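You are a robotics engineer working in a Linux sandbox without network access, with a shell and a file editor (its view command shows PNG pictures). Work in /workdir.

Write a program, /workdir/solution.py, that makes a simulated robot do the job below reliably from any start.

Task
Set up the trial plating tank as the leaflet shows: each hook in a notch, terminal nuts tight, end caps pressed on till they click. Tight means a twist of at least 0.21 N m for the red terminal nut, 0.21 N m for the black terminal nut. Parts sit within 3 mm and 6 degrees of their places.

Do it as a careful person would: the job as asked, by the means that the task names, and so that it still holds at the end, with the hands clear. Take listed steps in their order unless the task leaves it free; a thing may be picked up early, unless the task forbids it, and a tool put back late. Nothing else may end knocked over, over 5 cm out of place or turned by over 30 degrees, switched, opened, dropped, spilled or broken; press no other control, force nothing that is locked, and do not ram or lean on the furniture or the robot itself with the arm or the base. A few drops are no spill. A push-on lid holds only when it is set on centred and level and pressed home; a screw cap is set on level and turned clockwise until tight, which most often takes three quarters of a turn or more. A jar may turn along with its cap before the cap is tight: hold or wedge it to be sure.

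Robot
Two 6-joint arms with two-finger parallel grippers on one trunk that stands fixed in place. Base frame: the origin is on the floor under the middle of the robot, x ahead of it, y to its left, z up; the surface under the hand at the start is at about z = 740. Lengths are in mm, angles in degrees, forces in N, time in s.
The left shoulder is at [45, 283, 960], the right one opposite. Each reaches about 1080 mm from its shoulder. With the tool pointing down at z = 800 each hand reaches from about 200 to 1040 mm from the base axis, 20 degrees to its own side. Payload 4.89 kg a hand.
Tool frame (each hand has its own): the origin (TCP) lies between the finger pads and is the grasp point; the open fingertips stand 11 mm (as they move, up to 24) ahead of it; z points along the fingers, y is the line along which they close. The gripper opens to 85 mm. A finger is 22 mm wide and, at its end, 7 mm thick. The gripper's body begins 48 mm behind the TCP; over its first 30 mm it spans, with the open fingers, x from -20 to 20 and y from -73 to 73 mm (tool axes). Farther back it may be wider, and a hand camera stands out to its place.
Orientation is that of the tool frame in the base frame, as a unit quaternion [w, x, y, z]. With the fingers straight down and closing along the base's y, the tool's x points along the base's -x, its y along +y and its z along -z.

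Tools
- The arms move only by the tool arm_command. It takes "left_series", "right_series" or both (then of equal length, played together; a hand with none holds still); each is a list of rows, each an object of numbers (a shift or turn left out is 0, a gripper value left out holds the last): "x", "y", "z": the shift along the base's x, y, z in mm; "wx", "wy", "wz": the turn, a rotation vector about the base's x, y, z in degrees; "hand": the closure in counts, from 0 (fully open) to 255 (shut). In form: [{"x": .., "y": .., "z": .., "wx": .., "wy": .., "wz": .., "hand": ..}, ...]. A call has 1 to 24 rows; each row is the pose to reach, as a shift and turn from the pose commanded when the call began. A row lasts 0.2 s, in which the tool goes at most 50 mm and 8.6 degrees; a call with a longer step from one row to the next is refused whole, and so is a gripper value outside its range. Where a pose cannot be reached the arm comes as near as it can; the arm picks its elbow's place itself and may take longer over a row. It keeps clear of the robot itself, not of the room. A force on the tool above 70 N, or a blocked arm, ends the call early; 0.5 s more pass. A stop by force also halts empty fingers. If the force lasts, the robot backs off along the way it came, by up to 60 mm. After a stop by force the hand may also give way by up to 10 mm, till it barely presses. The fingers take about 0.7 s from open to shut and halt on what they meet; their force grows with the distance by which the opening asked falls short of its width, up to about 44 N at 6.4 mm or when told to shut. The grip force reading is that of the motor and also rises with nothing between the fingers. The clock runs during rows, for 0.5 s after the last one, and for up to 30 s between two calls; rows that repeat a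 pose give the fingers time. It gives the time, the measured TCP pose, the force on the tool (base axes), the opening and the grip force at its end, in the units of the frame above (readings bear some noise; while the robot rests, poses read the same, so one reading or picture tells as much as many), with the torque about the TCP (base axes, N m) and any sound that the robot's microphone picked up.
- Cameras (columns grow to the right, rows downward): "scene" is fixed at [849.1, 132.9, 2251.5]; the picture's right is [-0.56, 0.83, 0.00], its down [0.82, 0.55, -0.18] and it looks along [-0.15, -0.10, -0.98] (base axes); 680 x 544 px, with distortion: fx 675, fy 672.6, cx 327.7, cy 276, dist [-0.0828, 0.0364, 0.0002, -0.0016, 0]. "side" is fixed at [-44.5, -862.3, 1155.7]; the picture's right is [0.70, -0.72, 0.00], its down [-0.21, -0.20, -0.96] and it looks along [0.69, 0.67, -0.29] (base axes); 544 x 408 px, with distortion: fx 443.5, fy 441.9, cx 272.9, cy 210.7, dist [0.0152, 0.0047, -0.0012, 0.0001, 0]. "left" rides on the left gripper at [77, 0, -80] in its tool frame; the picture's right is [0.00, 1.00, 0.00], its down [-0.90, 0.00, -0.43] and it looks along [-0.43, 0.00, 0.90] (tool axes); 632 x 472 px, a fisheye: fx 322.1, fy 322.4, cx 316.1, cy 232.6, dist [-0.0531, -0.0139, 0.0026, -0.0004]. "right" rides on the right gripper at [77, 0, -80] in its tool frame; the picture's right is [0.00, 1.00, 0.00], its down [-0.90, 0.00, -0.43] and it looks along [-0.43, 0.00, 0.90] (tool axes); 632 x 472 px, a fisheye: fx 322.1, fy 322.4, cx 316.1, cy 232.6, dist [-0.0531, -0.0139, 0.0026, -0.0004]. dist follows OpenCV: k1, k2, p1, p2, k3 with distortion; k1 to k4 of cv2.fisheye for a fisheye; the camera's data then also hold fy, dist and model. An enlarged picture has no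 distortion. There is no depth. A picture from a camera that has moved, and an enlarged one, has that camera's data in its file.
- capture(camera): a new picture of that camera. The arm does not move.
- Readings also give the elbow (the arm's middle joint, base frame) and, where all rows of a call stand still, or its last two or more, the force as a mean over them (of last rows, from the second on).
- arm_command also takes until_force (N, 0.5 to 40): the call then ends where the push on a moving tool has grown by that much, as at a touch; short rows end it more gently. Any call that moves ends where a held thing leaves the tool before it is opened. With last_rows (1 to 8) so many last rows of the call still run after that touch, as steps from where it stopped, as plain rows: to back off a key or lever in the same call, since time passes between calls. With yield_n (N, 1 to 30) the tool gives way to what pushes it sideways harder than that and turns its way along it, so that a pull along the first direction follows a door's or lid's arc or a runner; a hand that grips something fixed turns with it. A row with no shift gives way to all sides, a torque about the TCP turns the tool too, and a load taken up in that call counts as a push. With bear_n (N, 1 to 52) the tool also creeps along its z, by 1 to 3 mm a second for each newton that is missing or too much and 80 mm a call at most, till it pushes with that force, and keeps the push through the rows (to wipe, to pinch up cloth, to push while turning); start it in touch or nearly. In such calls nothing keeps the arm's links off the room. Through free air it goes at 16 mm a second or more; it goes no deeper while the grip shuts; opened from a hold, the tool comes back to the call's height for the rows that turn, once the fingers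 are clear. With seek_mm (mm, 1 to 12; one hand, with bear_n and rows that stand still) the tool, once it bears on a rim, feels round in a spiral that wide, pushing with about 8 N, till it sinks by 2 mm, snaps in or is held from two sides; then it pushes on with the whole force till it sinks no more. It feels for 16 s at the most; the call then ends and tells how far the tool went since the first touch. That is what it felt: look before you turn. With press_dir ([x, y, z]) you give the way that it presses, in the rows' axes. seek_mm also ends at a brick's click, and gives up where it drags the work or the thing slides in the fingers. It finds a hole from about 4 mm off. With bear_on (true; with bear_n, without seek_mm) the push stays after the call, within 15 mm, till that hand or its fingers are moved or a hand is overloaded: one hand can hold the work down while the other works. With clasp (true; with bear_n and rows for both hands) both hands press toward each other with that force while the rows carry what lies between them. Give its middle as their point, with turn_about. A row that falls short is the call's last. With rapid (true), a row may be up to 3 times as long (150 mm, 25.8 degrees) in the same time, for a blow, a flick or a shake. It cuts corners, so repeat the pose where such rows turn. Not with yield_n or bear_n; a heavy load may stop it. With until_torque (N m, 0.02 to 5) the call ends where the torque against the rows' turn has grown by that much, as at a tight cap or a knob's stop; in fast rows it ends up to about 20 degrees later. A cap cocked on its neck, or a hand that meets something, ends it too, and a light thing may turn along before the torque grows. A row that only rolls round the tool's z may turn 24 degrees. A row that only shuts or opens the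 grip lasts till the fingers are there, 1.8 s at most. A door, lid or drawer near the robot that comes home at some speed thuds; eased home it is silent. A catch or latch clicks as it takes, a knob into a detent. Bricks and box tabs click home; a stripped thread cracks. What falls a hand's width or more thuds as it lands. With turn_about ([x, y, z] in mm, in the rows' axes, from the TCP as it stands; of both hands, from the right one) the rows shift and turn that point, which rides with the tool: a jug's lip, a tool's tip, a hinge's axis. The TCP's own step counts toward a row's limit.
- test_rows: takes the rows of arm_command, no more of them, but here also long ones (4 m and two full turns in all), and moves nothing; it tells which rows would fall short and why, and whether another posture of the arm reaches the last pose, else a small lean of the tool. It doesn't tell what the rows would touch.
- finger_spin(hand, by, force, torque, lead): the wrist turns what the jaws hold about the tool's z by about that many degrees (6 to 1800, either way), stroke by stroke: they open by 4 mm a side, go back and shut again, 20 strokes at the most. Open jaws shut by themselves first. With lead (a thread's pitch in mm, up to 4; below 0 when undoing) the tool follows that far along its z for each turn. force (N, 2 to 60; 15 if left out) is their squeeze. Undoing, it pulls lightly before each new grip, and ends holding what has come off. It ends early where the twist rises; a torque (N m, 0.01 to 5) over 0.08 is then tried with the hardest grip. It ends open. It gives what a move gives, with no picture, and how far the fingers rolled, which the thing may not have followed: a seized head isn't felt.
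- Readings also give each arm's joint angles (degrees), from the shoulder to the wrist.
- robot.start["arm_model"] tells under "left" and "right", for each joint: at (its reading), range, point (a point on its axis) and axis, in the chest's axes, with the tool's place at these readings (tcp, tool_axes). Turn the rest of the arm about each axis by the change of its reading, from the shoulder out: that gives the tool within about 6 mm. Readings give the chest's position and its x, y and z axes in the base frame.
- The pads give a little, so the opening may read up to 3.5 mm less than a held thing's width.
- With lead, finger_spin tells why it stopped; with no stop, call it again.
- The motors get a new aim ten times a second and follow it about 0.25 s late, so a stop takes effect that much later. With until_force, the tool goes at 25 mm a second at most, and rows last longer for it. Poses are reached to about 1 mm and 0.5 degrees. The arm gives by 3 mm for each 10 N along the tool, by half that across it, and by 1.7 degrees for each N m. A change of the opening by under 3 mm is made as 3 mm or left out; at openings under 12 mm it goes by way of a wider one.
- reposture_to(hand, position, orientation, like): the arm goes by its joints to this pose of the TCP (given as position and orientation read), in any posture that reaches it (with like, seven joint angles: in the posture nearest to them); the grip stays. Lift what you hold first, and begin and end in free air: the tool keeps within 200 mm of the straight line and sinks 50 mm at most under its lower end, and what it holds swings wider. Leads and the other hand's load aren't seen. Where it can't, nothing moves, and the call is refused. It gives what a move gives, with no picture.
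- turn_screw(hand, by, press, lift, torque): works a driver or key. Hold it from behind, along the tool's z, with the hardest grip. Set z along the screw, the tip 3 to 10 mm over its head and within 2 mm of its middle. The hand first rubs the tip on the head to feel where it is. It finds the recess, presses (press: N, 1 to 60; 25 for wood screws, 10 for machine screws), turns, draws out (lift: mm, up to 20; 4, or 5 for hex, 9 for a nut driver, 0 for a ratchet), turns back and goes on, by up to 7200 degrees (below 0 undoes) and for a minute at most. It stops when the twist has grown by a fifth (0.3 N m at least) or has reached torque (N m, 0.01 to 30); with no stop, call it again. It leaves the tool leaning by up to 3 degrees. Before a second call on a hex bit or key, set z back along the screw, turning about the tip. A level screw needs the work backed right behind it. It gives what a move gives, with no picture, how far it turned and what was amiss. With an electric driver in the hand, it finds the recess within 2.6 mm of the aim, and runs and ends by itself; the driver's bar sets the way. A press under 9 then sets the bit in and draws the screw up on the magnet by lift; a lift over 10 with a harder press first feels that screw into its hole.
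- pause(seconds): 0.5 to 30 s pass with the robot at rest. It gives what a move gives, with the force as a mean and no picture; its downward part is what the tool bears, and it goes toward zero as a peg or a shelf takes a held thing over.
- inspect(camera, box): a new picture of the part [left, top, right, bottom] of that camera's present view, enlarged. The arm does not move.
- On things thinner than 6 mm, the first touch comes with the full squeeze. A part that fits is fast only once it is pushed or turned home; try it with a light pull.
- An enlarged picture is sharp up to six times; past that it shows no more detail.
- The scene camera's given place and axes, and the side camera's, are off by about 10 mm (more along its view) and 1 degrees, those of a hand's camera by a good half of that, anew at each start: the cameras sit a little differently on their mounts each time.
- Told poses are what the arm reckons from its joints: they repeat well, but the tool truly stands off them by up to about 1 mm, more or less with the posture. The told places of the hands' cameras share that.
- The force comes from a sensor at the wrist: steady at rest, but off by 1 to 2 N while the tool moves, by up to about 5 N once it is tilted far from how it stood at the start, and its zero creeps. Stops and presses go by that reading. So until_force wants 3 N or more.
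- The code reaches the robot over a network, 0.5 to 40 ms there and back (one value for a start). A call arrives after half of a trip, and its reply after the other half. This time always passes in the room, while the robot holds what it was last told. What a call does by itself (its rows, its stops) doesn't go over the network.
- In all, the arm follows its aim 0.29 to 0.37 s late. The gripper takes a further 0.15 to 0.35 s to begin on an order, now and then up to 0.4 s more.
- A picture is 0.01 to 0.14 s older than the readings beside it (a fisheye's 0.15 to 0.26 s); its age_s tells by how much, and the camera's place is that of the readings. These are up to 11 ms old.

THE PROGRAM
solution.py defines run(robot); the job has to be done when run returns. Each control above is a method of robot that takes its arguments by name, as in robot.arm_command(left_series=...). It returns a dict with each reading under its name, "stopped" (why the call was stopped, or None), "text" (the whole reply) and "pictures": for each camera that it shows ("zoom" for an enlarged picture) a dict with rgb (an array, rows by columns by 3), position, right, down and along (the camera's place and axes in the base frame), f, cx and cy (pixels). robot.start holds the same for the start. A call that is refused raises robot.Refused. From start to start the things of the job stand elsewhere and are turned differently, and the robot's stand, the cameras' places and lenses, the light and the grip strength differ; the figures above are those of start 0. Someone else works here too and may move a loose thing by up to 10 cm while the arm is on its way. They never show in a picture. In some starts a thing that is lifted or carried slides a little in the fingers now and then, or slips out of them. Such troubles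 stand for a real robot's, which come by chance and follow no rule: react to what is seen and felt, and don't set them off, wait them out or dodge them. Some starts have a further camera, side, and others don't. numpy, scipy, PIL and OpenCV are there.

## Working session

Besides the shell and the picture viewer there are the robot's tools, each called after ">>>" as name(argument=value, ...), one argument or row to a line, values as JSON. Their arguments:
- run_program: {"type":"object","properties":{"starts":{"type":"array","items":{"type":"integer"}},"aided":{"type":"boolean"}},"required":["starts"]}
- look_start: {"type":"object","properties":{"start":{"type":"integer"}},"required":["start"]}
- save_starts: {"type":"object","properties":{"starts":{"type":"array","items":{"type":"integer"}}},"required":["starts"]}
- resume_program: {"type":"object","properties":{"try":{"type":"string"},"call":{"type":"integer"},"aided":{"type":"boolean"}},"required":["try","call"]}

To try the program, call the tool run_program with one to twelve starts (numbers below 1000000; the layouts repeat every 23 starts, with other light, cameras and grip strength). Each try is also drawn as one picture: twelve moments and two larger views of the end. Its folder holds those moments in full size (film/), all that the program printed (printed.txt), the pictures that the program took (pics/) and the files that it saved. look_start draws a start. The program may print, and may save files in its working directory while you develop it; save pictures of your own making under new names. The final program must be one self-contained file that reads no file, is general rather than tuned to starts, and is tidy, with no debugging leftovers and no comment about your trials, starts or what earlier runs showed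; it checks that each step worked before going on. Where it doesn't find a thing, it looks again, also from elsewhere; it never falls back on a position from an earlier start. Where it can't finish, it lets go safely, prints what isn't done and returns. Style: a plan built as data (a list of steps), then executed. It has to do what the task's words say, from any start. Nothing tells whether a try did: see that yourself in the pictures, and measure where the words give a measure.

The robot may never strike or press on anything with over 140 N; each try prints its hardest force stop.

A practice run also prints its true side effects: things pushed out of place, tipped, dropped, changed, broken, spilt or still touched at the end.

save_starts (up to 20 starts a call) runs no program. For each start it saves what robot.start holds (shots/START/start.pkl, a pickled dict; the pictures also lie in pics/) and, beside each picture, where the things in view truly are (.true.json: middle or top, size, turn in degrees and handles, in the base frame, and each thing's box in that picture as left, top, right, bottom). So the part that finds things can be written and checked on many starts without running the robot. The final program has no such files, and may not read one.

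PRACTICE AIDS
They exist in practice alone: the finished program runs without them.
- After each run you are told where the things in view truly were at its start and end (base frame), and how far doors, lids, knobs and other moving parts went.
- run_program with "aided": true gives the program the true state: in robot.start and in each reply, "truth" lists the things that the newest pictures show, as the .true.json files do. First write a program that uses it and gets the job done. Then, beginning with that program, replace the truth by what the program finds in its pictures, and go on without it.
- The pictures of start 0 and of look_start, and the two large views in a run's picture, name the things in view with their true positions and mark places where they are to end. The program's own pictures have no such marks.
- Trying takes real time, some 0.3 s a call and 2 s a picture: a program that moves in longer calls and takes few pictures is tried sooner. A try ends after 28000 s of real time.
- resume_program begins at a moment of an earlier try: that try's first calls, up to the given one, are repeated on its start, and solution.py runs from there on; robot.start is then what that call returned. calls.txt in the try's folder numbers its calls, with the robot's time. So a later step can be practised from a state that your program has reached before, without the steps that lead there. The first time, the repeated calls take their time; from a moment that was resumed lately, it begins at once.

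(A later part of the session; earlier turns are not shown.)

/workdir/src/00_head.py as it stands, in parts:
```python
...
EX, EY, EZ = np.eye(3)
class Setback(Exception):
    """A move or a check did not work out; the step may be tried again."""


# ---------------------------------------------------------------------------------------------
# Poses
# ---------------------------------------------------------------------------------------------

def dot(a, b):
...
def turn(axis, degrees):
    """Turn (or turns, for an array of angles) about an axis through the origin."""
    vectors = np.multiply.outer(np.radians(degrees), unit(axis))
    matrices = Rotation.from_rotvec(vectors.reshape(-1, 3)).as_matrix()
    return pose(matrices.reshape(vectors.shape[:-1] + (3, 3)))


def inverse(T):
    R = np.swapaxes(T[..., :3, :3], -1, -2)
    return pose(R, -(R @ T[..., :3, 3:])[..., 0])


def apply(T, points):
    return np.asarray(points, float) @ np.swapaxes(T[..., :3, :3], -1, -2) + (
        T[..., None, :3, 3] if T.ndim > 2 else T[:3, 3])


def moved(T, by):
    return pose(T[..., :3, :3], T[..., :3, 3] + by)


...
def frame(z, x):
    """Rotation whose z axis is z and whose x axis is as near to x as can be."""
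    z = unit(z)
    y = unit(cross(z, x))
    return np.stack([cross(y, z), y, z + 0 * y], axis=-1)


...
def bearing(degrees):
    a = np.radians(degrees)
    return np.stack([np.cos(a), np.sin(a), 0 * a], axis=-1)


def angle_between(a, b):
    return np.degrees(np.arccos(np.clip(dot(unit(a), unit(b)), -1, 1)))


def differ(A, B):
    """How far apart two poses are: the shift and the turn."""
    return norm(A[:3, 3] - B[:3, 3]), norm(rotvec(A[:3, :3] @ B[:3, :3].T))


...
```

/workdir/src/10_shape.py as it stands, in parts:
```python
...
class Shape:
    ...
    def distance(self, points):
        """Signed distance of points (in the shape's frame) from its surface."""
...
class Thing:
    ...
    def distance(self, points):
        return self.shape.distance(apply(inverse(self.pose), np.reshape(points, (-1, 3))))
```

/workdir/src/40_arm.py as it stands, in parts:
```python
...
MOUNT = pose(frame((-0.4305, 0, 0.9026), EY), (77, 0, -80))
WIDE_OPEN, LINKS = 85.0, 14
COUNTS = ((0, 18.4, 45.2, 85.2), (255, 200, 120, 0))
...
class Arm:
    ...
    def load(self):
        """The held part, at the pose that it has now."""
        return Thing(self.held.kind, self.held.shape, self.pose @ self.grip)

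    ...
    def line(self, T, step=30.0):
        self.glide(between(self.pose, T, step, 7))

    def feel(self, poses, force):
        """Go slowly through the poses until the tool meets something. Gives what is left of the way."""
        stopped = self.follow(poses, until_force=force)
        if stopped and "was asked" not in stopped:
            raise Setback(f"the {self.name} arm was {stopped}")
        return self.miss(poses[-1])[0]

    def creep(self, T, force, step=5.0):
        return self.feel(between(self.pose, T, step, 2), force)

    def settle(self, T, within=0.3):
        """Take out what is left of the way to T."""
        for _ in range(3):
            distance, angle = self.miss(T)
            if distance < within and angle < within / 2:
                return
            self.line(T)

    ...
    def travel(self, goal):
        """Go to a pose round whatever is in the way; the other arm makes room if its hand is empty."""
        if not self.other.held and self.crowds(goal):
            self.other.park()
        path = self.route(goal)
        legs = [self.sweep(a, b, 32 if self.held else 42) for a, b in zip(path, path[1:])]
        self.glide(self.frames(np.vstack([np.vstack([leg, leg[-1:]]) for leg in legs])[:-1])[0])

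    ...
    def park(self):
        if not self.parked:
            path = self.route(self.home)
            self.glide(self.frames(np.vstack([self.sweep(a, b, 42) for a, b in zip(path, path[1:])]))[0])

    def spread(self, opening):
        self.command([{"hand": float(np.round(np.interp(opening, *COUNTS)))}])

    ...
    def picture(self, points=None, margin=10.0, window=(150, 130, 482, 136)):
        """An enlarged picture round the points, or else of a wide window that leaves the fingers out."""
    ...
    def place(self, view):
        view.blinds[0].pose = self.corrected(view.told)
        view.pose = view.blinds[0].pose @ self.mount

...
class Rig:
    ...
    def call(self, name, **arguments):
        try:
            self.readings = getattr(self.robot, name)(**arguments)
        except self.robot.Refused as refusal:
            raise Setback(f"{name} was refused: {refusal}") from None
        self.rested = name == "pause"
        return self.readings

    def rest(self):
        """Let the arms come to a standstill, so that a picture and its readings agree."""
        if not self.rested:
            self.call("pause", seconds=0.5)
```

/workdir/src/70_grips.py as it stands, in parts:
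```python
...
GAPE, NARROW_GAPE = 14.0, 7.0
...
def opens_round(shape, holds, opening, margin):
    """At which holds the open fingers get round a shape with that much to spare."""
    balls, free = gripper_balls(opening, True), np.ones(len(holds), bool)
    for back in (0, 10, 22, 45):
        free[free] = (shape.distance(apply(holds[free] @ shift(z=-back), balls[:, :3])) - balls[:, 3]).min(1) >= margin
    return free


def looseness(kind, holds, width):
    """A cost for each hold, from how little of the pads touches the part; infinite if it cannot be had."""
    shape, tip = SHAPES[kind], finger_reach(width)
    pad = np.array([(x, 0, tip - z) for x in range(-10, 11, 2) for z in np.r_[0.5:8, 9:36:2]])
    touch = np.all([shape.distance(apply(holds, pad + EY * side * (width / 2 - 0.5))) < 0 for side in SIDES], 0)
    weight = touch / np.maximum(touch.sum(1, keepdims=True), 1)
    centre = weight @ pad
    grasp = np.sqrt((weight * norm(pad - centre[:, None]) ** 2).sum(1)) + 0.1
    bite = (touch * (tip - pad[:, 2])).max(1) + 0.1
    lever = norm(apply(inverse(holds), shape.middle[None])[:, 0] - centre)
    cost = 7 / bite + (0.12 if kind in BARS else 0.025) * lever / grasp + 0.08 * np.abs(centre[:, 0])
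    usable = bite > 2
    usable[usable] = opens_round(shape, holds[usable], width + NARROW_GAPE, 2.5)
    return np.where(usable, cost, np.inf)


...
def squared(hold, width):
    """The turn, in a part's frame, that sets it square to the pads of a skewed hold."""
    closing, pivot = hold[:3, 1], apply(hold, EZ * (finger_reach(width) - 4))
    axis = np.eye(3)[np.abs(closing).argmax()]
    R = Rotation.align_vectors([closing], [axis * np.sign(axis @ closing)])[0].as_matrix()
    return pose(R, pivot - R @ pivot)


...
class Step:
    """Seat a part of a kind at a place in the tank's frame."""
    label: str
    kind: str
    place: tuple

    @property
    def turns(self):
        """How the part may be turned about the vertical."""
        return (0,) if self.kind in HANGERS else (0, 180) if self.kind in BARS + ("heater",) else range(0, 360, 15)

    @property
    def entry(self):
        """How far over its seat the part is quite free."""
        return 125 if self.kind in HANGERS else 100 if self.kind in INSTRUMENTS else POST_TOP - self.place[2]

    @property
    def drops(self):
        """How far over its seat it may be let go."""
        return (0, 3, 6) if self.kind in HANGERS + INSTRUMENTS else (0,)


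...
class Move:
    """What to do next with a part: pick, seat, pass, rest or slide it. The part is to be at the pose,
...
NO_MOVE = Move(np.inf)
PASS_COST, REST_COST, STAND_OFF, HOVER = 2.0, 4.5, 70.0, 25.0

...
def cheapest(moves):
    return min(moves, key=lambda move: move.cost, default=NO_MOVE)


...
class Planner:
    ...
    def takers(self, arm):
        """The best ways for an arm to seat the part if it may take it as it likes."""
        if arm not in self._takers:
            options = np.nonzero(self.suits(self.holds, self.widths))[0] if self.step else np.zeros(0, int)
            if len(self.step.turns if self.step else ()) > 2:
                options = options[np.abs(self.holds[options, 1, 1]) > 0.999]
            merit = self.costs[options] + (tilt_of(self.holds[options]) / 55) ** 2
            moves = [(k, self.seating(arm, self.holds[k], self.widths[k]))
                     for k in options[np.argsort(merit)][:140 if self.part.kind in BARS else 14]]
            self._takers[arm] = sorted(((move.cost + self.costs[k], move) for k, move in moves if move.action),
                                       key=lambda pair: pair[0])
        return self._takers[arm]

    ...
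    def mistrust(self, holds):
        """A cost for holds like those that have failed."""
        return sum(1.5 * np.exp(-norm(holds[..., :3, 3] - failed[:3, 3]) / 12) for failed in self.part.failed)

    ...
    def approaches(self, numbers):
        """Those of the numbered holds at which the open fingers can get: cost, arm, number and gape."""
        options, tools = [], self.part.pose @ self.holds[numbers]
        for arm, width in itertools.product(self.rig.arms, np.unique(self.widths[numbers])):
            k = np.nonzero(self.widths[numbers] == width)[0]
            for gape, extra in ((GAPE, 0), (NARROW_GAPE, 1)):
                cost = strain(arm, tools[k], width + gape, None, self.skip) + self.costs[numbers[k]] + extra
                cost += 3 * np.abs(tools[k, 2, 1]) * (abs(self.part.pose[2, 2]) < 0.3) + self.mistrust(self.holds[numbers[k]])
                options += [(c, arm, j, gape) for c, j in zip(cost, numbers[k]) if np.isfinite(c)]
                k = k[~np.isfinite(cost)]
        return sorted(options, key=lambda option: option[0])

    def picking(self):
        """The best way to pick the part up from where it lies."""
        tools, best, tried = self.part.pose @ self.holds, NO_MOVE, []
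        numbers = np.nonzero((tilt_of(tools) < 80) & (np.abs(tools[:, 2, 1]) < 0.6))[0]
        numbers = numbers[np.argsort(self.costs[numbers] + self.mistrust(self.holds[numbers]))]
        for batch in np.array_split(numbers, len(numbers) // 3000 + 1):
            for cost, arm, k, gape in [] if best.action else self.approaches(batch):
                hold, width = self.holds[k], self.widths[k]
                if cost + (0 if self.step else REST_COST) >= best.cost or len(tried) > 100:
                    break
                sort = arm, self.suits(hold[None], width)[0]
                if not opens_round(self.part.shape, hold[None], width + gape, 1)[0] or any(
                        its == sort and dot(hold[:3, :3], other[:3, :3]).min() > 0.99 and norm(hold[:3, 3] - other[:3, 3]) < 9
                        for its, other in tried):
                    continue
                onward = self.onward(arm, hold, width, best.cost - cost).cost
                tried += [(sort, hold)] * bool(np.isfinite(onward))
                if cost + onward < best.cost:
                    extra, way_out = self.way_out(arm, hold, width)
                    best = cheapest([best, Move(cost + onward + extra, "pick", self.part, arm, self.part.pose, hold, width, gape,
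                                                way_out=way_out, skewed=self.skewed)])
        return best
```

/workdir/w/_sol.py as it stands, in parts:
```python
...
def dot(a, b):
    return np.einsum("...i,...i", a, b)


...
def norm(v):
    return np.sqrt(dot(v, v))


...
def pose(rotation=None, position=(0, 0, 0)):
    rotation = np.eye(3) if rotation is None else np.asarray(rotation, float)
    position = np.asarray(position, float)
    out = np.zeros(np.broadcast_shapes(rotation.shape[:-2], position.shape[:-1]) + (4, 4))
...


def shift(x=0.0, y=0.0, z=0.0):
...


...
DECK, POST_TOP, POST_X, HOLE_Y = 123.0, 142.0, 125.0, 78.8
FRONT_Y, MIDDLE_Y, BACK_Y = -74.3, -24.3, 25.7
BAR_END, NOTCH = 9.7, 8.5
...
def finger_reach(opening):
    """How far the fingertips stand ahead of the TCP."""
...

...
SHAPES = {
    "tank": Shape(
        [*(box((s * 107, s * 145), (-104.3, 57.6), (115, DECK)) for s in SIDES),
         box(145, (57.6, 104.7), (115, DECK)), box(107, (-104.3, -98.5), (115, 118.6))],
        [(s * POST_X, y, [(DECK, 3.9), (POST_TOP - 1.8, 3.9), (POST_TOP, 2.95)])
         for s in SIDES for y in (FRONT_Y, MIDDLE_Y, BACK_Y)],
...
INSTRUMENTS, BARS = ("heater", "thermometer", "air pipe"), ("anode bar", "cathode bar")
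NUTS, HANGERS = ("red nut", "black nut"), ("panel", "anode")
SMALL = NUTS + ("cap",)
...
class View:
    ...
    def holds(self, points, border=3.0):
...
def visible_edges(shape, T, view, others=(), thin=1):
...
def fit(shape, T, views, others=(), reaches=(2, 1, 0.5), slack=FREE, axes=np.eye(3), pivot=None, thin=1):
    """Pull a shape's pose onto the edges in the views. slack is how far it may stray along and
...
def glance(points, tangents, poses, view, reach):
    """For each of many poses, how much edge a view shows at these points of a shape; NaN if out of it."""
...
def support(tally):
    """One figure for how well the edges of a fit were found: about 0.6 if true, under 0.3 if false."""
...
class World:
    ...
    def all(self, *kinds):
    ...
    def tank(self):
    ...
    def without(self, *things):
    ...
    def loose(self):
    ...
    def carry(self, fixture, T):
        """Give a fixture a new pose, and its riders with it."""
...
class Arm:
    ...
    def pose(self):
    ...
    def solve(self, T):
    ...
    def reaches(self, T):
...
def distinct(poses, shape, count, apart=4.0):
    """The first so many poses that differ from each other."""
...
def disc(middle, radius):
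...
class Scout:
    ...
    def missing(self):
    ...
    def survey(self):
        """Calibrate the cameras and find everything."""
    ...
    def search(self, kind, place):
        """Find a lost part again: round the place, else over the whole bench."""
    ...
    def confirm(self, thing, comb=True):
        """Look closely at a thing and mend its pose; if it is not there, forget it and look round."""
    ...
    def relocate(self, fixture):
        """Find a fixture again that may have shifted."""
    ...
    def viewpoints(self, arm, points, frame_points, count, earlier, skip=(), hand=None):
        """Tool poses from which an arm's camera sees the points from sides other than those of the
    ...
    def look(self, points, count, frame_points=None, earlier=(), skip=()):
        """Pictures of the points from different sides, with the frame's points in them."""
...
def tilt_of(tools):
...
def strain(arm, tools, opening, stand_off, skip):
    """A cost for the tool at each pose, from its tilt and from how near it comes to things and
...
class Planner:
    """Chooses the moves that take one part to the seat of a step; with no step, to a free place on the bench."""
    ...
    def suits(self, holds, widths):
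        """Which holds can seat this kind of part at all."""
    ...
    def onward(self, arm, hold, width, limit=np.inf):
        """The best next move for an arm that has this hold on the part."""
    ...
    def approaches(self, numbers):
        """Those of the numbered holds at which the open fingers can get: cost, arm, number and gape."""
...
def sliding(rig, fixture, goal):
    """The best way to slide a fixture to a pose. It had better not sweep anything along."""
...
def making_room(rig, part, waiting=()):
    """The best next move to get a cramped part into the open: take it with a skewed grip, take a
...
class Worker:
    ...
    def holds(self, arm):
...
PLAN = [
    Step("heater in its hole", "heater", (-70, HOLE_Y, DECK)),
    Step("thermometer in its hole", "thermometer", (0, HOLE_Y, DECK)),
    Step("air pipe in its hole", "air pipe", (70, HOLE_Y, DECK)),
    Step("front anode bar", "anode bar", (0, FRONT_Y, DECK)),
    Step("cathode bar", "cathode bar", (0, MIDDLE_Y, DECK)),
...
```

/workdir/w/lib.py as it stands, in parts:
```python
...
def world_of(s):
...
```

```bash
cd /workdir; grep -h "fingers rolled" runs/*/trace.txt | cut -c1-420 | tail -8; grep -h -i "slip\|left the\|lost" runs/*/trace.txt runs/*/printed.txt | cut -c1-300 | sort | uniq -c | sort -rn | head; grep -h "closed" runs/*/trace.txt | cut -c1-100 | awk '{print $5,$6}' | sort -k2,2n | uniq | tr '\n' ';'; cat w/o1.txt w/o2.txt
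```

```text
fingers rolled: 1050.0
fingers rolled: 900.0
 246 c119 p18  {'stopped': None, 'time_s': 246.2, 'fingers rolled': 1050.0, 'strokes': 7}
 309 c120 p18  {'stopped': None, 'time_s': 309.5, 'fingers rolled': 950.0, 'strokes': 6}
 343 c121 p18  {'stopped': 'the twist at the wrist rose to the torque asked for', 'time_s': 343.0, 'fingers rolled': 182.0, 'strokes': 4}
6.00 5.90;14.00 13.20;17.60 18.00;20.00 20.00;23.20 23.40;24.00 24.00;26.00 26.00;0.00 27.20;27.60 27.20;28.10 27.20;31.60 32.00;1 spssssssrsssrrrrrrrrLsppprppTKp< 86s 11:c9 11:c11 11:c13 11:c15 11:c17 11:c19 tank[-60, 3]c13 k8
2 sssssssrpsssrrrrrrrrLppRpsprprs< 75s 7:c14 11:c9 11:c11 11:c13 11:c15 11:c17 11:c19 rack[0, -110]c10 18:c10
13 spssssssrssrrrrrrrrLrrrrrrrrLprpRrpssrprp< 89s 10:c12 10:c9 10:c11 10:c13 10:c15 10:c17 10:c19 11:c21 11:c23 11:c25 11:c27 11:c29 11:c31 11:c33 11:c35 rack[-3, -60]c11
14 spssspsssssrrrrrrrrLprpKpspprp 79s 11:c9 11:c11 11:c13 11:c15 11:c17 11:c19 k8
```

```bash
cd /workdir/w; pkill -f p4.py; export OMP_NUM_THREADS=1 OPENBLAS_NUM_THREADS=1; cat > p8.py <<'E'
from p1 import *
rig=world_of(1); W=rig.world
for n,step in enumerate(PLAN[:12]):
    parts=[p for p in W.loose if p.kind==step.kind]
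    if n<11: parts[-1].pose=W.tank.pose@shift(*step.place); parts[-1].seat=step; continue
    p=parts[0]; p.pose=shift(350,50,741); P=Planner(rig,p,step)
    k=np.nonzero(P.suits(P.holds,P.widths))[0]; print(len(k),np.unique(P.costs[k].round(1)))
    for arm in rig.arms:
        t=p.pose@P.holds[k]; print(arm.name,arm.reaches(t).mean(),arm.reaches(t@shift(z=-70)).mean(), arm.solve(t[0]).round(),arm.limits.round())
        print(np.sort(strain(arm,t,32,None,(p,)))[:5])
    ap=P.approaches(np.arange(len(P.holds))[(tilt_of(p.pose@P.holds)<80)&(np.abs((p.pose@P.holds)[:,2,1])<0.6)])
    for c,arm,j,g in ap[:400:20]: print(round(c,2),arm.name,tilt_of(P.holds[j]).round(),(P.holds[j]@shift(z=finger_reach(18)))[:3,3].round(1),P.suits(P.holds[j][None],18)[0],P.onward(arm,P.holds[j],18).action)
E
python3 p8.py
```

```text
72 [0.8 1.  1.6]
right 0.9583333333333334 0.9583333333333334 [ 44.  28. 115. 143.  90. 134.] [[-164.  -89.   14.  -60.   22. -169.]
 [ 164.  106.  158.  267.  158.  169.]]
[0. 0. 0. 0. 0.]
left 0.9166666666666666 0.9166666666666666 [ 35.  21. 129. 149.  90. -55.] [[-164.  -89.   14.  -60.   22. -169.]
 [ 164.  106.  158.  267.  158.  169.]]
[0. 0. 0. 0. 0.]
0.54 right 0.0 [ 0.  -0.   4.2] False rest
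0.54 right 0.0 [0.  0.  4.2] False rest
0.54 left 0.0 [0.  0.  4.2] False rest
0.64 right 15.0 [-1.8  0.5  4.5] False rest
0.64 left 15.0 [-1.6  0.9  4.5] False rest
0.64 right 15.0 [ 1.8 -0.   4.5] False rest
0.64 left 15.0 [ 1.8 -0.   4.5] False rest
0.74 right 15.0 [-0.5  0.9  7.4] False rest
0.74 left 15.0 [ 0.3 -1.   7.4] False rest
0.74 right 15.0 [ 0.5 -0.9  7.4] False rest
0.74 left 15.0 [0.3 1.  7.4] False rest
0.79 right 0.0 [0.  0.  7.2] True seat
0.79 right 0.0 [0.  0.  7.2] True seat
0.92 right 30.0 [ 3.  -1.8  5.2] False rest
0.92 right 30.0 [0.  3.5 5.2] False rest
0.92 left 30.0 [-2.5 -2.5  5.2] False rest
0.96 right 0.0 [ 0.  -0.   9.7] True seat
0.96 left 0.0 [ 0.  -0.   9.7] True seat
1.09 right 15.0 [ 0.3 -0.2  9.8] False rest
1.09 right 15.0 [-0.1  0.4  9.8] False rest
```

```bash
cd /workdir; export OMP_NUM_THREADS=1 OPENBLAS_NUM_THREADS=1; python3 - <<'E'
f='src/70_grips.py'; s=open(f).read()
a=s.index("        for batch in np.array_split(numbers, len(numbers) // 3000 + 1):")
s=s[:a]+'''        least_onward = np.where(self.suits(self.holds, self.widths), 0, PASS_COST) if self.step else np.full(len(tools), REST_COST)
        for batch in np.array_split(numbers, len(numbers) // 3000 + 1):
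            options = [] if best.action else self.approaches(batch)
            for cost, arm, k, gape in sorted(options, key=lambda option: option[0] + least_onward[option[2]]):
                hold, width = self.holds[k], self.widths[k]
                if cost + least_onward[k] >= best.cost or len(tried) > 100:
                    break
                if not opens_round(self.part.shape, hold[None], width + gape, 1)[0] or any(
                        one is arm and dot(hold[:3, :3], other[:3, :3]).min() > 0.99 and norm(hold[:3, 3] - other[:3, 3]) < 9
                        for one, other in tried):
                    continue
                onward = self.onward(arm, hold, width, best.cost - cost).cost
                tried += [(arm, hold)] * bool(np.isfinite(onward))
                if cost + onward < best.cost:
                    extra, way_out = self.way_out(arm, hold, width)
                    best = cheapest([best, Move(cost + onward + extra, "pick", self.part, arm, self.part.pose, hold, width, gape,
                                                way_out=way_out, skewed=self.skewed)])
        return best


'''
s=s.replace("        return sorted(options, key=lambda option: option[0])\n","        return options\n")
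s=s.replace("""            self._takers[arm] = sorted(((move.cost + self.costs[k], move) for k, move in moves if move.action),
                                       key=lambda pair: pair[0])""","""            self._takers[arm] = sorted(((move.cost + self.costs[k] + self.mistrust(move.hold), move)
                                        for k, move in moves if move.action), key=lambda pair: pair[0])""")
s=s.replace("""    usable = bite > 2
""","""    cost += 1.5 * (width < 3)
    usable = bite > 2
""")
open(f,'w').write(s)
E
cd w; (python3 p4.py 1 2 3 4 5 6 7 8 9 10 11 > o1.txt 2>&1 &) ; (python3 p4.py 13 14 15 16 17 18 19 20 21 22 > o2.txt 2>&1 &) ; sleep 200; cat o1.txt o2.txt; grep -h -B3 -A6 "fingers rolled" ../runs/*/trace.txt | cut -c1-200 | tail -40
```

```text
1 spssssssrsssrssppprppTKp< 49s tank[-60, 3]c13 k8
2 sssssssrpssssppRppprprs< 32s 7:c14 rack[0, -110]c10 18:c10
3 spsssrssssssrsppppprprp 44s 5:c9
4 spssssssrsssspppppsKp 36s 8:c10 k8
5 sssssssspsssppKppppKp 27s k9 k7
13 spssssssrssrrsRrspprpprprprp< 69s 10:c12 rack[-8, -160]c12
14 spssspssssssprpKpppprp 34s k8
15 spsspssssssssrpRKpsspp< 38s rack[0, -60]c13 k10
16 spsspssrssssssppppRKpKp< 36s rack[0, -60]c11 k7 k8
right_elbow: [-44.0, -312.1, 1358.0]
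chest position: [0.2, 0.0, 960.1]
chest axes: [[1.0, 0.0, 0.0], [0.0, 1.0, 0.0], [0.0, 0.0, 1.0]]
fingers rolled: 1050.0
strokes: 7
 334 c178 p31  height [-0.06, -0.59, 4.48]
 396 c179 p31  time_s: 396.9
left_position: [541.2, -300.1, 906.6]
left_orientation: [0.008, 0.989, -0.15, -0.001]
left_ft_force: [-0.6, 0.3, -0.3]
--
right_elbow: [-44.0, -312.1, 1358.0]
chest position: [0.2, 0.0, 960.1]
chest axes: [[1.0, 0.0, 0.0], [0.0, 1.0, 0.0], [0.0, 0.0, 1.0]]
fingers rolled: 900.0
strokes: 6
 396 c179 p31  height [0.04, -1.32, 3.15]
 401 c181 p31  feel None [-0.05, -0.69, 0.19] [-0.8, 0.1, -1.0]
 402 c183 p32  check 0.54 [-0.83, 0.19, 1.5] [0.32, 0.07, 0.06]
 402 c183 p32  note 20
 402 c183 p32 STEP 9 front end cap
--
 175 c113 p18  note 17
 180 c118 p18  feel stopped in row 5 (right hand): the force on the tool changed [0.34, 0.42, -10.26] [-0.7, 0.0, 0.2]
 180 c118 p18  height [-0.74, -0.01, 8.26]
 246 c119 p18  {'stopped': None, 'time_s': 246.2, 'fingers rolled': 1050.0, 'strokes': 7}
 246 c119 p18  height [0.77, -0.19, 5.64] [-0.03, -0.11, 0.0]
 309 c120 p18  {'stopped': None, 'time_s': 309.5, 'fingers rolled': 950.0, 'strokes': 6}
 309 c120 p18  height [0.22, -0.4, 2.26] [-0.02, -0.1, -0.01]
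 343 c121 p18  STOPPED finger_spin the twist at the wrist rose to the torque asked for
 343 c121 p18  {'stopped': 'the twist at the wrist rose to the torque asked for', 'time_s': 343.0, 'fingers rolled': 182.0, 'strokes': 4}
 343 c121 p18  height [-0.47, 0.05, 1.36] [-0.02, -0.06, -0.01]
 347 c123 p18  feel None [0.51, 0.06, 0.24] [-0.5, 0.4, 0.1]
 348 c125 p19  check 0.50 [-0.54, 0.19, 1.0] [0.46, 0.1, -0.02]
 348 c125 p19  note 18
 348 c125 p19 STEP 12 panel at -60 mm
 348 c125 p19 > pick pick panel r c2.5 w23 tip[0, 0, 0] rel45 tilt55 at[475, -61, 752] panel at -60 mm
```

```bash
cd /workdir; cat w/o1.txt w/o2.txt | cut -c1-110; cat > src/78_inspect.py <<'E'
# ---------------------------------------------------------------------------------------------
# Measuring parts in the fingers and in their seats
# ---------------------------------------------------------------------------------------------

ON_BENCH, LEVEL = (4, 4, 0.7, 1, 1, 5), (4, 4, 0.05, 0.01, 0.01, 1)
CLOSING_IN, PLAIN = (2, 1.2, 0.7, 0.5), 0.33


def some_points(thing, count=40):
    return apply(thing.pose, thing.shape.points[::max(1, len(thing.shape.points) // count)])


def slips(part, pads, views, others):
    """The likeliest poses that a part may have slid and swung to between the pads."""
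    steps, thin = np.arange(-12, 13, 3), max(1, len(part.shape.points) // 60)
    shifts = np.array([(x, 0, z) for x in steps for z in steps if np.hypot(x, z) < 13]) @ pads[:3, :3].T
    swings = np.arange(-30, 31, 10) if part.kind in SMALL else np.arange(-60, 61, 4)
    swung, found = pads @ turn(EY, swings) @ inverse(pads) @ part.pose, np.zeros((len(swings), len(shifts)))
    for (k, T), view in itertools.product(enumerate(swung), views):
        points, tangents = visible_edges(part.shape, T, view, others, thin)
        inner = view.holds(apply(T, points), 60)
        found[k] += np.nan_to_num(glance(points[inner], tangents[inner], moved(T, shifts), view, 1.8)) / (1 + 10 / (inner.sum() + 0.1))
    return distinct(moved(swung[:, None], shifts).reshape(-1, 4, 4)[np.argsort(-found.ravel())], part.shape, 4)


class Inspector:
    """A hand's own camera tells little along its line of sight, so the other hand's looks on from the side."""

    def __init__(self, rig, scout):
        self.rig, self.scout, self.world = rig, scout, rig.world

    def sight(self, arm, part):
        """Is a part still where it was seen? Mends its pose."""
        view = arm.picture(some_points(part), 30)
        T, tally = fit(part.shape, part.pose, [view], self.world.without(part), CLOSING_IN, ON_BENCH)
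        there = support(tally) > PLAIN and norm(apply(T, part.shape.middle) - part.middle) < 3
        part.pose = T if there else part.pose
        return there

    def unshifted(self, arm):
        """Does the part sit in the fingers as it did, as far as the hand's own camera can tell?"""
        part, view = arm.load, arm.picture(some_points(arm.load), 30)
        T, tally = fit(part.shape, part.pose, [view], self.world.things, CLOSING_IN, (2, 0.7, 1, 1, 3, 1), arm.pose[:3, :3])
        return support(tally) > 0.4 and max(differ(T, part.pose)) < 3

    def post_watcher(self, arm, spot=None):
        """Send the other arm to see the part in this one's hand, and a spot too. Gives the arms that see it."""
        points = frame_points = some_points(arm.load)
        if spot is not None:
            points, frame_points = (np.vstack([points, disc(spot + 2 * EZ, radius)]) for radius in (15, 50))
        own_eye = (arm.pose @ arm.mount)[:3, 3]
        for T in self.scout.viewpoints(arm.other, points, frame_points, 2, [own_eye], (), arm.hand)[0]:
            with suppress(Setback):
                arm.other.travel(T)
                return [arm, arm.other]
        arm.other.park()
        return [arm]

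    def pictures(self, arms, part, spot=None):
        points = some_points(part) if spot is None else np.vstack([some_points(part), disc(spot, 45)])
        return [arm.picture(points, 30) for arm in arms]

    def gauge(self, arm, views, guesses=()):
        """Measure how the part sits in the fingers. Tells whether it was seen."""
        part, others, pads = arm.load, self.world.things, arm.pose @ shift(z=finger_reach(arm.width) - 5)
        slack = (4, 0.7, 4, 1.5, 3, 1.5) if part.kind in SMALL else (8, 1, 8, 10, 20, 10)
        slack = slack if len(views) > 1 else (2, 0.7, 1, 1, 4, 1)
        found = [fit(part.shape, T, views, others, CLOSING_IN, slack, pads[:3, :3], pads[:3, 3])
                 for T in (part.pose, *guesses, *slips(part, pads, views, others))]
        scores = [support(tally) - 0.04 * bool(k) for k, (_, tally) in enumerate(found)]
        if max(scores) > PLAIN:
            arm.grip = inverse(arm.pose) @ found[np.argmax(scores)][0]
        return max(scores) > PLAIN

    def base(self, step):
        """What a step's part is seated on."""
        bars = [bar for bar in self.world.all(*BARS) if step.kind in HANGERS and bar.seat and bar.seat.place[1] == step.place[1]]
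        return bars[0] if bars else self.world.tank

    def align(self, views, base, spot):
        """Make the views agree with the first about where a base stands, round a spot. Gives how far
        that is from where it was thought to be, or None if it is not seen."""
        others = self.world.without(base) + [arm.load for arm in self.rig.arms if arm.held]
        T, tally = fit(base.shape, base.pose, views, others, (2.5, 1.5, 0.8, 0.5), LEVEL, pivot=spot)
        if support(tally) < PLAIN:
            return None
        seen = [fit(base.shape, T, [view], others, CLOSING_IN[1:], (1, 1, 0.05, 0.01, 0.01, 0.1), pivot=spot)[0] for view in views]
        for view, its in zip(views, seen):
            view.pose = seen[0] @ inverse(its) @ view.pose
        return seen[0] @ inverse(base.pose)

    def sits(self, T, step):
        """Is this pose of a part well within what is allowed for the place of a step?"""
        local = inverse(self.world.tank.pose @ shift(*step.place)) @ T
        angle = angle_between(local[:3, 2], EZ) if len(step.turns) > 2 else min(differ(local, turn(EZ, a))[1] for a in step.turns)
        return norm(local[:3, 3]) < 2.6 and angle < 5

    def shows_seated(self, part, views):
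        drift = self.align(views, self.base(part.seat), part.pose[:3, 3])
        if drift is None:
            return False
        T, tally = fit(part.shape, drift @ part.pose, views, self.world.without(part), CLOSING_IN, (3, 3, 3, 3, 3, 8),
                       pivot=part.pose[:3, 3])
        return support(tally) > PLAIN - 0.05 and self.sits(inverse(drift) @ T, part.seat)

    def verify(self, part, views):
        """Check a seated part, from further sides if these views leave a doubt; if it is amiss, it counts as loose."""
        if not self.shows_seated(part, views):
            frame_points = np.vstack([some_points(part), disc(part.pose[:3, 3], 50)])
            if not self.shows_seated(part, self.scout.look(some_points(part), 4, frame_points, (), (part,))):
                part.seat = None
                part.confirmed = self.scout.confirm(part)

    def review(self):
        """Check again all that merely hangs or stands in its seat."""
        parts = [part for part in self.world.all(*INSTRUMENTS, *HANGERS) if part.seat]
        tops = np.array([apply(part.pose, (0, 0, part.shape.bounds[1, 2])) for part in parts])
        views = self.scout.look(tops + EZ, 4, some_points(self.world.tank))
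        for part in parts:
            self.verify(part, views)


E
cat > src/80_work.py <<'E'
# ---------------------------------------------------------------------------------------------
# Carrying the moves out
# ---------------------------------------------------------------------------------------------

MOVES_PER_STEP, COSTLY = 24, 16.0
NUT_TORQUE, NUT_PITCH = 0.3, 1.25
FIRST_TOUCH = {"red nut": 8.5, "black nut": 8.5, "cap": 1.5}


def probes(kind, height):
    """Sideways shifts to try when a part is stopped at a height over its seat."""
    if kind in HANGERS:
        return np.outer((1, -1, 2, -2), 1.2 * EY if height > 10 else 2 * EX)
    return np.vstack([1.5 * bearing(np.arange(0, 360, 90)), 2.7 * bearing(np.arange(30, 390, 60))])


class Worker:
    def __init__(self, rig, scout):
        self.rig, self.scout, self.world = rig, scout, rig.world
        self.inspector = Inspector(rig, scout)
        self.actions = {"pick": self.pick, "pass": self.hand_over, "rest": self.put_down, "seat": self.seat, "slide": self.slide}

    @property
    def carrier(self):
        return next((arm for arm in self.rig.arms if arm.held), None)

    @property
    def displaced(self):
        return [thing for thing in self.world.things if thing.home is not None]

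    def done(self, step):
        return any(thing.seat is step for thing in self.world.things) if step.kind else not self.displaced

    def do(self, step):
        """Make moves until a step is done; a move that fails is mistrusted from then on."""
        trouble = None
        for _ in range(MOVES_PER_STEP):
            move = NO_MOVE
            try:
                self.mind_load()
                if self.done(step) and not self.carrier:
                    return
                move = self.next_move(step)
                if move.action:
                    self.actions[move.action](move, step)
            except Setback as setback:
                trouble = setback
                if move.action:
                    move.part.failed.append(move.hold)
        raise Impasse(f"{step.label}: {trouble}")

    def next_move(self, step):
        arm = self.carrier
        if arm:
            seats = arm.firm and arm.held.kind == step.kind and not self.done(step)
            return Planner(self.rig, arm.held, step if seats else None).onward(arm, inverse(arm.grip), arm.width)
        if not step.kind:
            return cheapest(sliding(self.rig, fixture, fixture.home) for fixture in self.displaced)
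        parts = [part for part in self.world.loose if part.kind == step.kind]
        for part in parts:
            if part.kind not in SMALL and self.inspector.sits(part.pose, step):
                part.seat = step
                return NO_MOVE
        best = cheapest(Planner(self.rig, part, step).picking() for part in parts)
        if best.cost > COSTLY:
            best = next((move for move in (making_room(self.rig, part) for part in parts) if move.action), best)
        if not best.action:
            self.look_again(step.kind, parts)
        return best

    def look_again(self, kind, parts):
        """No move was found: see whether the parts lie otherwise than thought, or find further ones."""
        doubtful = [part for part in parts if not part.confirmed]
        for part in doubtful:
            part.confirmed = self.scout.confirm(part)
        if not doubtful:
            if kind not in self.scout.missing():
                raise Impasse(f"no {kind} can be got at")
            self.scout.search(kind, self.world.tank.middle)

    def mind_load(self):
        """Notice a part that has slipped, and look for it if it has left the fingers."""
        arm = self.carrier
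        if arm and not arm.holds:
            part, arm.held = arm.load, None
            arm.back_off()
            arm.spread(WIDE_OPEN)
            self.scout.search(part.kind, part.middle)
        elif arm and abs(arm.opening - arm.width) > 4:
            arm.width, arm.firm = round(arm.opening), False

    def wind_up(self):
        """Put down what is in hand, put back what was slid aside, and take the hands away."""
        with suppress(Impasse):
            self.do(TIDY)
        for arm in self.rig.arms:
            with suppress(Setback):
                arm.park()

    # --- taking hold and letting go

    def approach(self, move):
        move.arm.other.park()
        move.arm.spread(move.width + move.gape)
        move.arm.travel(move.part.pose @ move.hold @ shift(z=-STAND_OFF))

    def take(self, move, T):
        """Go in from the stand-off and close the fingers on the part at its pose, or come out again."""
        arm, tool = move.arm, T @ move.hold
        arm.settle(tool @ shift(z=-STAND_OFF))
        if arm.creep(tool, 8, 4) < 2.5:
            arm.spread(0)
            if (1 if move.skewed else move.width - 3.5) < arm.opening < move.width + 3:
                arm.width = round(arm.opening) if move.skewed else move.width
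                return
            arm.spread(move.width + move.gape)
        arm.creep(tool @ shift(z=-STAND_OFF), 15)
        raise Setback(f"the fingers did not get hold of the {move.part.kind}")

    def let_go(self, arm, gape):
        """Open the fingers and draw them back. Gives the part, which stays where it is."""
        part, arm.held = arm.held, None
        part.pose = arm.pose @ arm.grip
        self.world.things.append(part)
        arm.spread(arm.width + gape)
        arm.back_off()
        return part

    def regauge(self, arm, arms=None, spot=None, guesses=()):
        """Measure the grip afresh. Tells whether it is as the last move was planned for."""
        before = arm.load.pose
        views = self.inspector.pictures(arms or self.inspector.post_watcher(arm), arm.load)
        if not self.inspector.gauge(arm, views, guesses):
            arm.firm = False
            return False
        return max(differ(before, arm.load.pose)) < 2.5

    # --- the moves

    def pick(self, move, step):
        arm, part = move.arm, move.part
        self.approach(move)
        if not self.inspector.sight(arm, part) and not part.confirmed:
            part.confirmed = self.scout.confirm(part)
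            return
        try:
            self.take(move, part.pose)
            self.draw_out(move)
        except Setback:
            if not arm.held:
                part.confirmed = self.scout.confirm(part)
            raise
        if move.skewed or not self.inspector.unshifted(arm):
            self.regauge(arm, guesses=[arm.load.pose @ squared(move.hold, arm.width)])

    def draw_out(self, move):
        """Take the gripped part along its way out; if it sticks, put it back."""
        arm, part, way = move.arm, move.part, [move.arm.pose]
        self.world.things.remove(part)
        arm.held, arm.grip, arm.firm, part.confirmed = part, inverse(way[0]) @ part.pose, not move.skewed, False
        arm.grip[1, 3] = inverse(move.hold)[1, 3]
        for corner in moved(way[0], move.way_out):
            if arm.creep(corner, 12) > 4:
                for T in way[::-1]:
                    arm.creep(T, 8)
                self.let_go(arm, move.gape)
                raise Setback(f"the {part.kind} did not come free")
            way.append(corner)

    def hand_over(self, move, step):
        taker, giver = move.arm, move.arm.other
        taker.spread(move.width + GAPE)
        giver.travel(move.pose @ inverse(giver.grip))
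        taker.travel(move.pose @ move.hold @ shift(z=-STAND_OFF))
        if self.regauge(giver, [giver, taker]):
            T = giver.load.pose
            self.take(move, T)
            taker.held, taker.grip, taker.firm, giver.held = move.part, inverse(taker.pose) @ T, True, None
            giver.spread(giver.width + GAPE)
            giver.back_off()

    def put_down(self, move, step):
        arm = move.arm
        arm.other.park()
        arm.travel(moved(move.pose, 60 * EZ) @ move.hold)
        if arm.firm and not self.inspector.unshifted(arm) and not self.regauge(arm):
            return
        arm.other.park()
        if arm.creep(moved(move.pose, 10 * EZ) @ move.hold, 5) < 1:
            arm.creep(moved(move.pose, -6 * EZ) @ move.hold, 4, 1.5)
        part = self.let_go(arm, GAPE)
        part.failed, part.rests = [], part.rests + 1
        part.confirmed = self.scout.confirm(part)

    def slide(self, move, step):
        arm, fixture = move.arm, move.part
        self.approach(move)
        try:
            self.take(move, fixture.pose)
            grip = inverse(arm.pose) @ fixture.pose
            fixture.home = fixture.pose if fixture.home is None else fixture.home
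            with suppress(Setback):
                arm.creep(move.pose @ inverse(grip), 30, 4)
            self.world.carry(fixture, pose(fixture.pose[:3, :3], [*(arm.pose @ grip)[:2, 3], fixture.pose[2, 3]]))
            arm.spread(move.width + move.gape)
            arm.back_off()
        finally:
            self.scout.relocate(fixture)
        if np.less(differ(fixture.pose, fixture.home), (20, 10)).all():
            fixture.home = None
        for part in self.world.loose:
            if part.kind == step.kind and fixture.distance(part.middle)[0] < 160:
                part.confirmed = self.scout.confirm(part)

    def seat(self, move, step):
        arm, part, spot = move.arm, move.part, move.pose[:3, 3]
        hover, tool = moved(move.pose, (step.entry + HOVER) * EZ), move.pose @ move.hold
        arm.travel(hover @ move.hold)
        rolled = tool @ turn(EZ, np.arange(0, 360 if step.kind in NUTS else 1, 60))
        arm.claims = [*rolled[arm.reaches(rolled)], tool @ shift(z=-STAND_OFF), moved(tool, step.entry / 2 * EZ)]
        try:
            arms = self.inspector.post_watcher(arm, spot)
            seat = self.aim(arm, arms, move.pose, step)
            if seat is not None and step.kind in HANGERS:
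                for height in (step.entry, 27):
                    arm.creep(moved(seat, height * EZ + 5 * seat[:3, 1]) @ inverse(arm.grip), 6)
                seat = self.aim(arm, arms, move.pose, step)
            if seat is not None:
                seat = self.insert(arm, seat, step, move.drop)
                self.finish(arm, arms, seat, move.pose, step)
        finally:
            arm.claims = []
            if arm.held and arm.holds and arm.load.pose[2, 3] < hover[2, 3] - 10:
                arm.creep(moved(arm.pose, (hover[2, 3] - arm.load.pose[2, 3]) * EZ), 15)

    # --- seating

    def aim(self, arm, arms, seat, step):
        """Measure the part in hand and its seat. Gives the pose that this arm has to bring the
        part to, or None if things have shifted so that the move must be planned anew."""
        tank, before = self.world.tank, arm.load.pose
        views = self.inspector.pictures(arms, arm.load, seat[:3, 3])
        drift = self.inspector.align(views, self.inspector.base(step), seat[:3, 3])
        if drift is None:
            self.scout.relocate(tank)
            return None
        if differ(drift @ seat, seat)[0] > 3:
            self.world.carry(tank, drift @ tank.pose)
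            return None
        arm.firm = self.inspector.gauge(arm, views)
        if not arm.firm or max(differ(before, arm.load.pose)) > 3.5:
            return None
        if step.kind in SMALL:
            arm.grip = pose(frame(-EZ, arm.grip[:3, 0]), arm.grip[:3, 3])
        return drift @ seat

    def lower(self, arm, seat, step, drop):
        """Let the part straight down over a seat till it touches. Gives its height then."""
        hold, heights, bottom = inverse(arm.grip), [arm.load.pose[2, 3] - seat[2, 3]], drop or -2.5
        arm.settle(moved(seat, heights[0] * EZ) @ hold)
        while heights[-1] > bottom:
            near = heights[-1] < 24 or step.kind in INSTRUMENTS and -22 < heights[-1] - step.entry < 8
            heights.append(max(bottom, heights[-1] - (1.5 if near else 5)))
        arm.feel(moved(seat, np.outer(heights, EZ)) @ hold, 5)
        return arm.load.pose[2, 3] - seat[2, 3]

    def insert(self, arm, seat, step, drop):
        """Bring the part down into its seat, feeling round where it is stopped. Gives the seat as felt."""
        height = self.lower(arm, seat, step, drop)
        while height > FIRST_TOUCH.get(step.kind, drop) + 2.5:
            for aside in probes(step.kind, height):
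                arm.line(moved(arm.pose, (seat[2, 3] + height + 4 - arm.load.pose[2, 3]) * EZ))
                reached = self.lower(arm, seat @ shift(*aside), step, drop)
                if reached < height - 3:
                    seat, height = seat @ shift(*aside), reached
                    break
            else:
                raise Setback(f"the {step.kind} does not go into its seat")
        return seat

    def finish(self, arm, arms, felt, seat, step):
        """Fasten the part if need be, let go of it and check it."""
        if step.kind in NUTS:
            self.tighten(arm, felt)
        part = self.let_go(arm, 14 if step.kind in NUTS else 10)
        if step.kind == "cap":
            self.press_home(arm, felt)
        part.pose, part.seat, part.failed, arm.claims = seat, step, [], []
        if step.kind not in SMALL:
            self.inspector.verify(part, self.inspector.pictures(arms, part, seat[:3, 3]))

    def tighten(self, arm, seat):
        """Screw the nut down till the twist is reached, with the tool on the post's axis from the second stroke on."""
        for by in (150, 1050, 1050, 1050, 1050):
            reply = self.rig.call("finger_spin", hand=arm.name, by=by, force=20, torque=NUT_TORQUE, lead=NUT_PITCH)
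            if "torque asked for" in (reply["stopped"] or ""):
                break
            arm.settle(pose(arm.pose[:3, :3], [*seat[:2, 3], arm.pose[2, 3]]), 0.6)
        else:
            self.let_go(arm, 14)
            raise Impasse("a nut does not get tight")
        if arm.load.pose[2, 3] - seat[2, 3] > 4.5:
            self.let_go(arm, 14)
            raise Impasse("a nut is stuck high on its post")

    def press_home(self, arm, seat):
        """Press on the cap with the shut fingertips till it clicks."""
        above = arm.pose
        top = pose(above[:3, :3], seat[:3, 3] + EZ * (SHAPES["cap"].bounds[1, 2] + finger_reach(0)))
        arm.spread(0)
        arm.creep(moved(top, 7 * EZ), 5)
        for force in (28, 40):
            arm.creep(moved(top, -16 * EZ), force, 1)
            clicked = "snap" in str(self.rig.readings.get("heard"))
            arm.line(above if clicked or force == 40 else moved(top, 5 * EZ))
            if clicked:
                return
        raise Impasse("a cap does not click")


E
cat > src/90_job.py <<'E'
# ---------------------------------------------------------------------------------------------
# The job, in the leaflet's order
# ---------------------------------------------------------------------------------------------

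ON_BAR, IN_NOTCH = DECK + BAR_END, DECK + NOTCH
TIDY = Step("whatever was slid aside back in its place", None, None)
PLAN = [
    Step("heater in its hole", "heater", (-70, HOLE_Y, DECK)),
    Step("thermometer in its hole", "thermometer", (0, HOLE_Y, DECK)),
    Step("air pipe in its hole", "air pipe", (70, HOLE_Y, DECK)),
    Step("front anode bar", "anode bar", (0, FRONT_Y, DECK)),
    Step("cathode bar", "cathode bar", (0, MIDDLE_Y, DECK)),
    Step("back anode bar", "anode bar", (0, BACK_Y, DECK)),
    Step("front red nut", "red nut", (POST_X, FRONT_Y, ON_BAR)),
    Step("black nut", "black nut", (-POST_X, MIDDLE_Y, ON_BAR)),
    Step("back red nut", "red nut", (POST_X, BACK_Y, ON_BAR)),
    Step("front end cap", "cap", (-POST_X, FRONT_Y, ON_BAR)),
    Step("middle end cap", "cap", (POST_X, MIDDLE_Y, ON_BAR)),
    Step("back end cap", "cap", (-POST_X, BACK_Y, ON_BAR)),
    *(Step(f"panel at {x} mm", "panel", (x, MIDDLE_Y, IN_NOTCH)) for x in (-60, 0, 60)),
    *(Step(f"{name} anode at {x} mm", "anode", (x, y, IN_NOTCH))
      for name, y in (("front", FRONT_Y), ("back", BACK_Y)) for x in (-40, 40)),
    TIDY,
]


def run(robot):
    rig = Rig(robot)
    scout = Scout(rig)
    worker = Worker(rig, scout)
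    try:
        scout.survey()
        for _ in range(3):
            for step in PLAN:
                worker.do(step)
            worker.inspector.review()
            if all(map(worker.done, PLAN)):
                break
    except (Setback, Impasse) as trouble:
        print(f"Stopped early: {trouble}.")
    worker.wind_up()
    left = [step.label for step in PLAN if not worker.done(step)]
    print(f"Not done: {', '.join(left)}." if left else "The tank is set up.")
E
python3 - <<'E'
f='/workdir/src/00_head.py'; s=open(f).read()
s=s.replace('''the step may be tried again."""

''','''the step may be tried again."""


class Impasse(Exception):
    """The job cannot be carried further."""

''',1); open(f,'w').write(s)
f='/workdir/src/40_arm.py'; s=open(f).read()
s=s.replace('''    @property
    def hand(self):''','''    @property
    def holds(self):
        """Is there anything between the shut fingers?"""
        self.rig.rest()
        return self.opening > min(self.width / 3, 2)

    @property
    def hand(self):''')
s=s.replace('''    def settle(self, T, within=0.3):''','''    def back_off(self):
        self.creep(self.pose @ shift(z=-STAND_OFF), 12)

    def settle(self, T, within=0.3):''')
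s=s.replace("WIDE_OPEN, LINKS = 85.0, 14","WIDE_OPEN, STAND_OFF, LINKS = 85.0, 70.0, 14")
open(f,'w').write(s)
f='/workdir/src/70_grips.py'; s=open(f).read()
s=s.replace("PASS_COST, REST_COST, STAND_OFF, HOVER = 2.0, 4.5, 70.0, 25.0","PASS_COST, REST_COST, HOVER = 2.0, 4.5, 25.0")
s=s.replace('''"""Seat a part of a kind at a place in the tank's frame."""''','''"""Seat a part of a kind at a place in the tank's frame; with no kind, put back what was slid aside."""''')
open(f,'w').write(s)
E
grep -h "heard" runs/*/trace.txt | head -3; grep -h -A1 "snap" runs/*/trace.txt | head -5; cat w/tr.sh w/ns.py
```

```text
1 spssssssrsssrssppprppTKp< 49s tank[-60, 3]c13 k8
2 sssssssrpssssppRppprprs< 32s 7:c14 rack[0, -110]c10 18:c10
3 spsssrssssssrsppppprprp 44s 5:c9
4 spssssssrsssspppppsKp 36s 8:c10 k8
5 sssssssspsssppKppppKp 27s k9 k7
13 spssssssrssrrsRrspprpprprprp< 69s 10:c12 rack[-8, -160]c12
14 spssspssssssprpKpppprp 34s k8
15 spsspssssssssrpRKpsspp< 38s rack[0, -60]c13 k10
16 spsspssrssssssppppRKpKp< 36s rack[0, -60]c11 k7 k8
17 spsssssssssssprpppKpKp 59s k9 k11
18 ssssssssrssssppKppprpp 32s k7
19 ssssssssssssppsrprsrpTp< 43s tank[11, 59]c10
20 sssssssssssNrsppNNrpsppTrp< 64s k8 k6 k6 tank[-110, -2]c12
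21 s?sssssssssrspppprppp 37s 
22 ssssssssTrssssppKpsppRKp<< 49s tank[1, 160]c17 k9 rack[4, -60]c12 k8
heard: snap ['stopped', 'text', 'time_s', 'left_position', 'left_orientation', 'left_ft_force', 'left_wrist_torque', 'left_opening', 'left_grasp_force', 'left_joint angles', 'left_elbow', 'right_position', 'right_orientation', 'right_ft_force', 'right_wrist_torque', 'right_opening', 'right_grasp_force', 'right_joint angles', 'right_elbow', "right joints allow a turn about the tool's z of", 'chest position', 'chest axes', 'heard', 'pictures']
heard: snap ['stopped', 'text', 'time_s', 'left_position', 'left_orientation', 'left_ft_force', 'left_wrist_torque', 'left_opening', 'left_grasp_force', 'left_joint angles', 'left_elbow', 'right_position', 'right_orientation', 'right_ft_force', 'right_wrist_torque', 'right_opening', 'right_grasp_force', 'right_joint angles', 'right_elbow', "right joints allow a turn about the tool's z of", 'chest position', 'chest axes', 'heard', 'pictures']
 450 c206 p35  height [0.26, -0.93, -1.58]
#!/bin/bash
# tr.sh run [from-pattern] [lines]
sed -e 's/stopped in row \([0-9]*\) (.* hand): the force on the tool c[a-z ]*/touch@\1 /' runs/$1/trace.txt | awk -v pat="$2" 'pat==""||$0~pat{p=1} p' | awk '/ note [0-9]+$/{printf " n%s",$NF; next} {printf "\n%s",$0}' | cut -c1-200 | awk '!seen[$0]++' | sed -e 's/^ *//' -e 's/ p[0-9]* / /' | head -${3:-80}
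import sys,glob
from sheet import sheet
d=glob.glob('/workdir/runs/'+sys.argv[1])[0]
sheet([glob.glob(f'{d}/n{int(k):03d}_*.jpg')[0] for k in sys.argv[2:]],'/workdir/w/a.png',min(3,len(sys.argv)-2),480)
```

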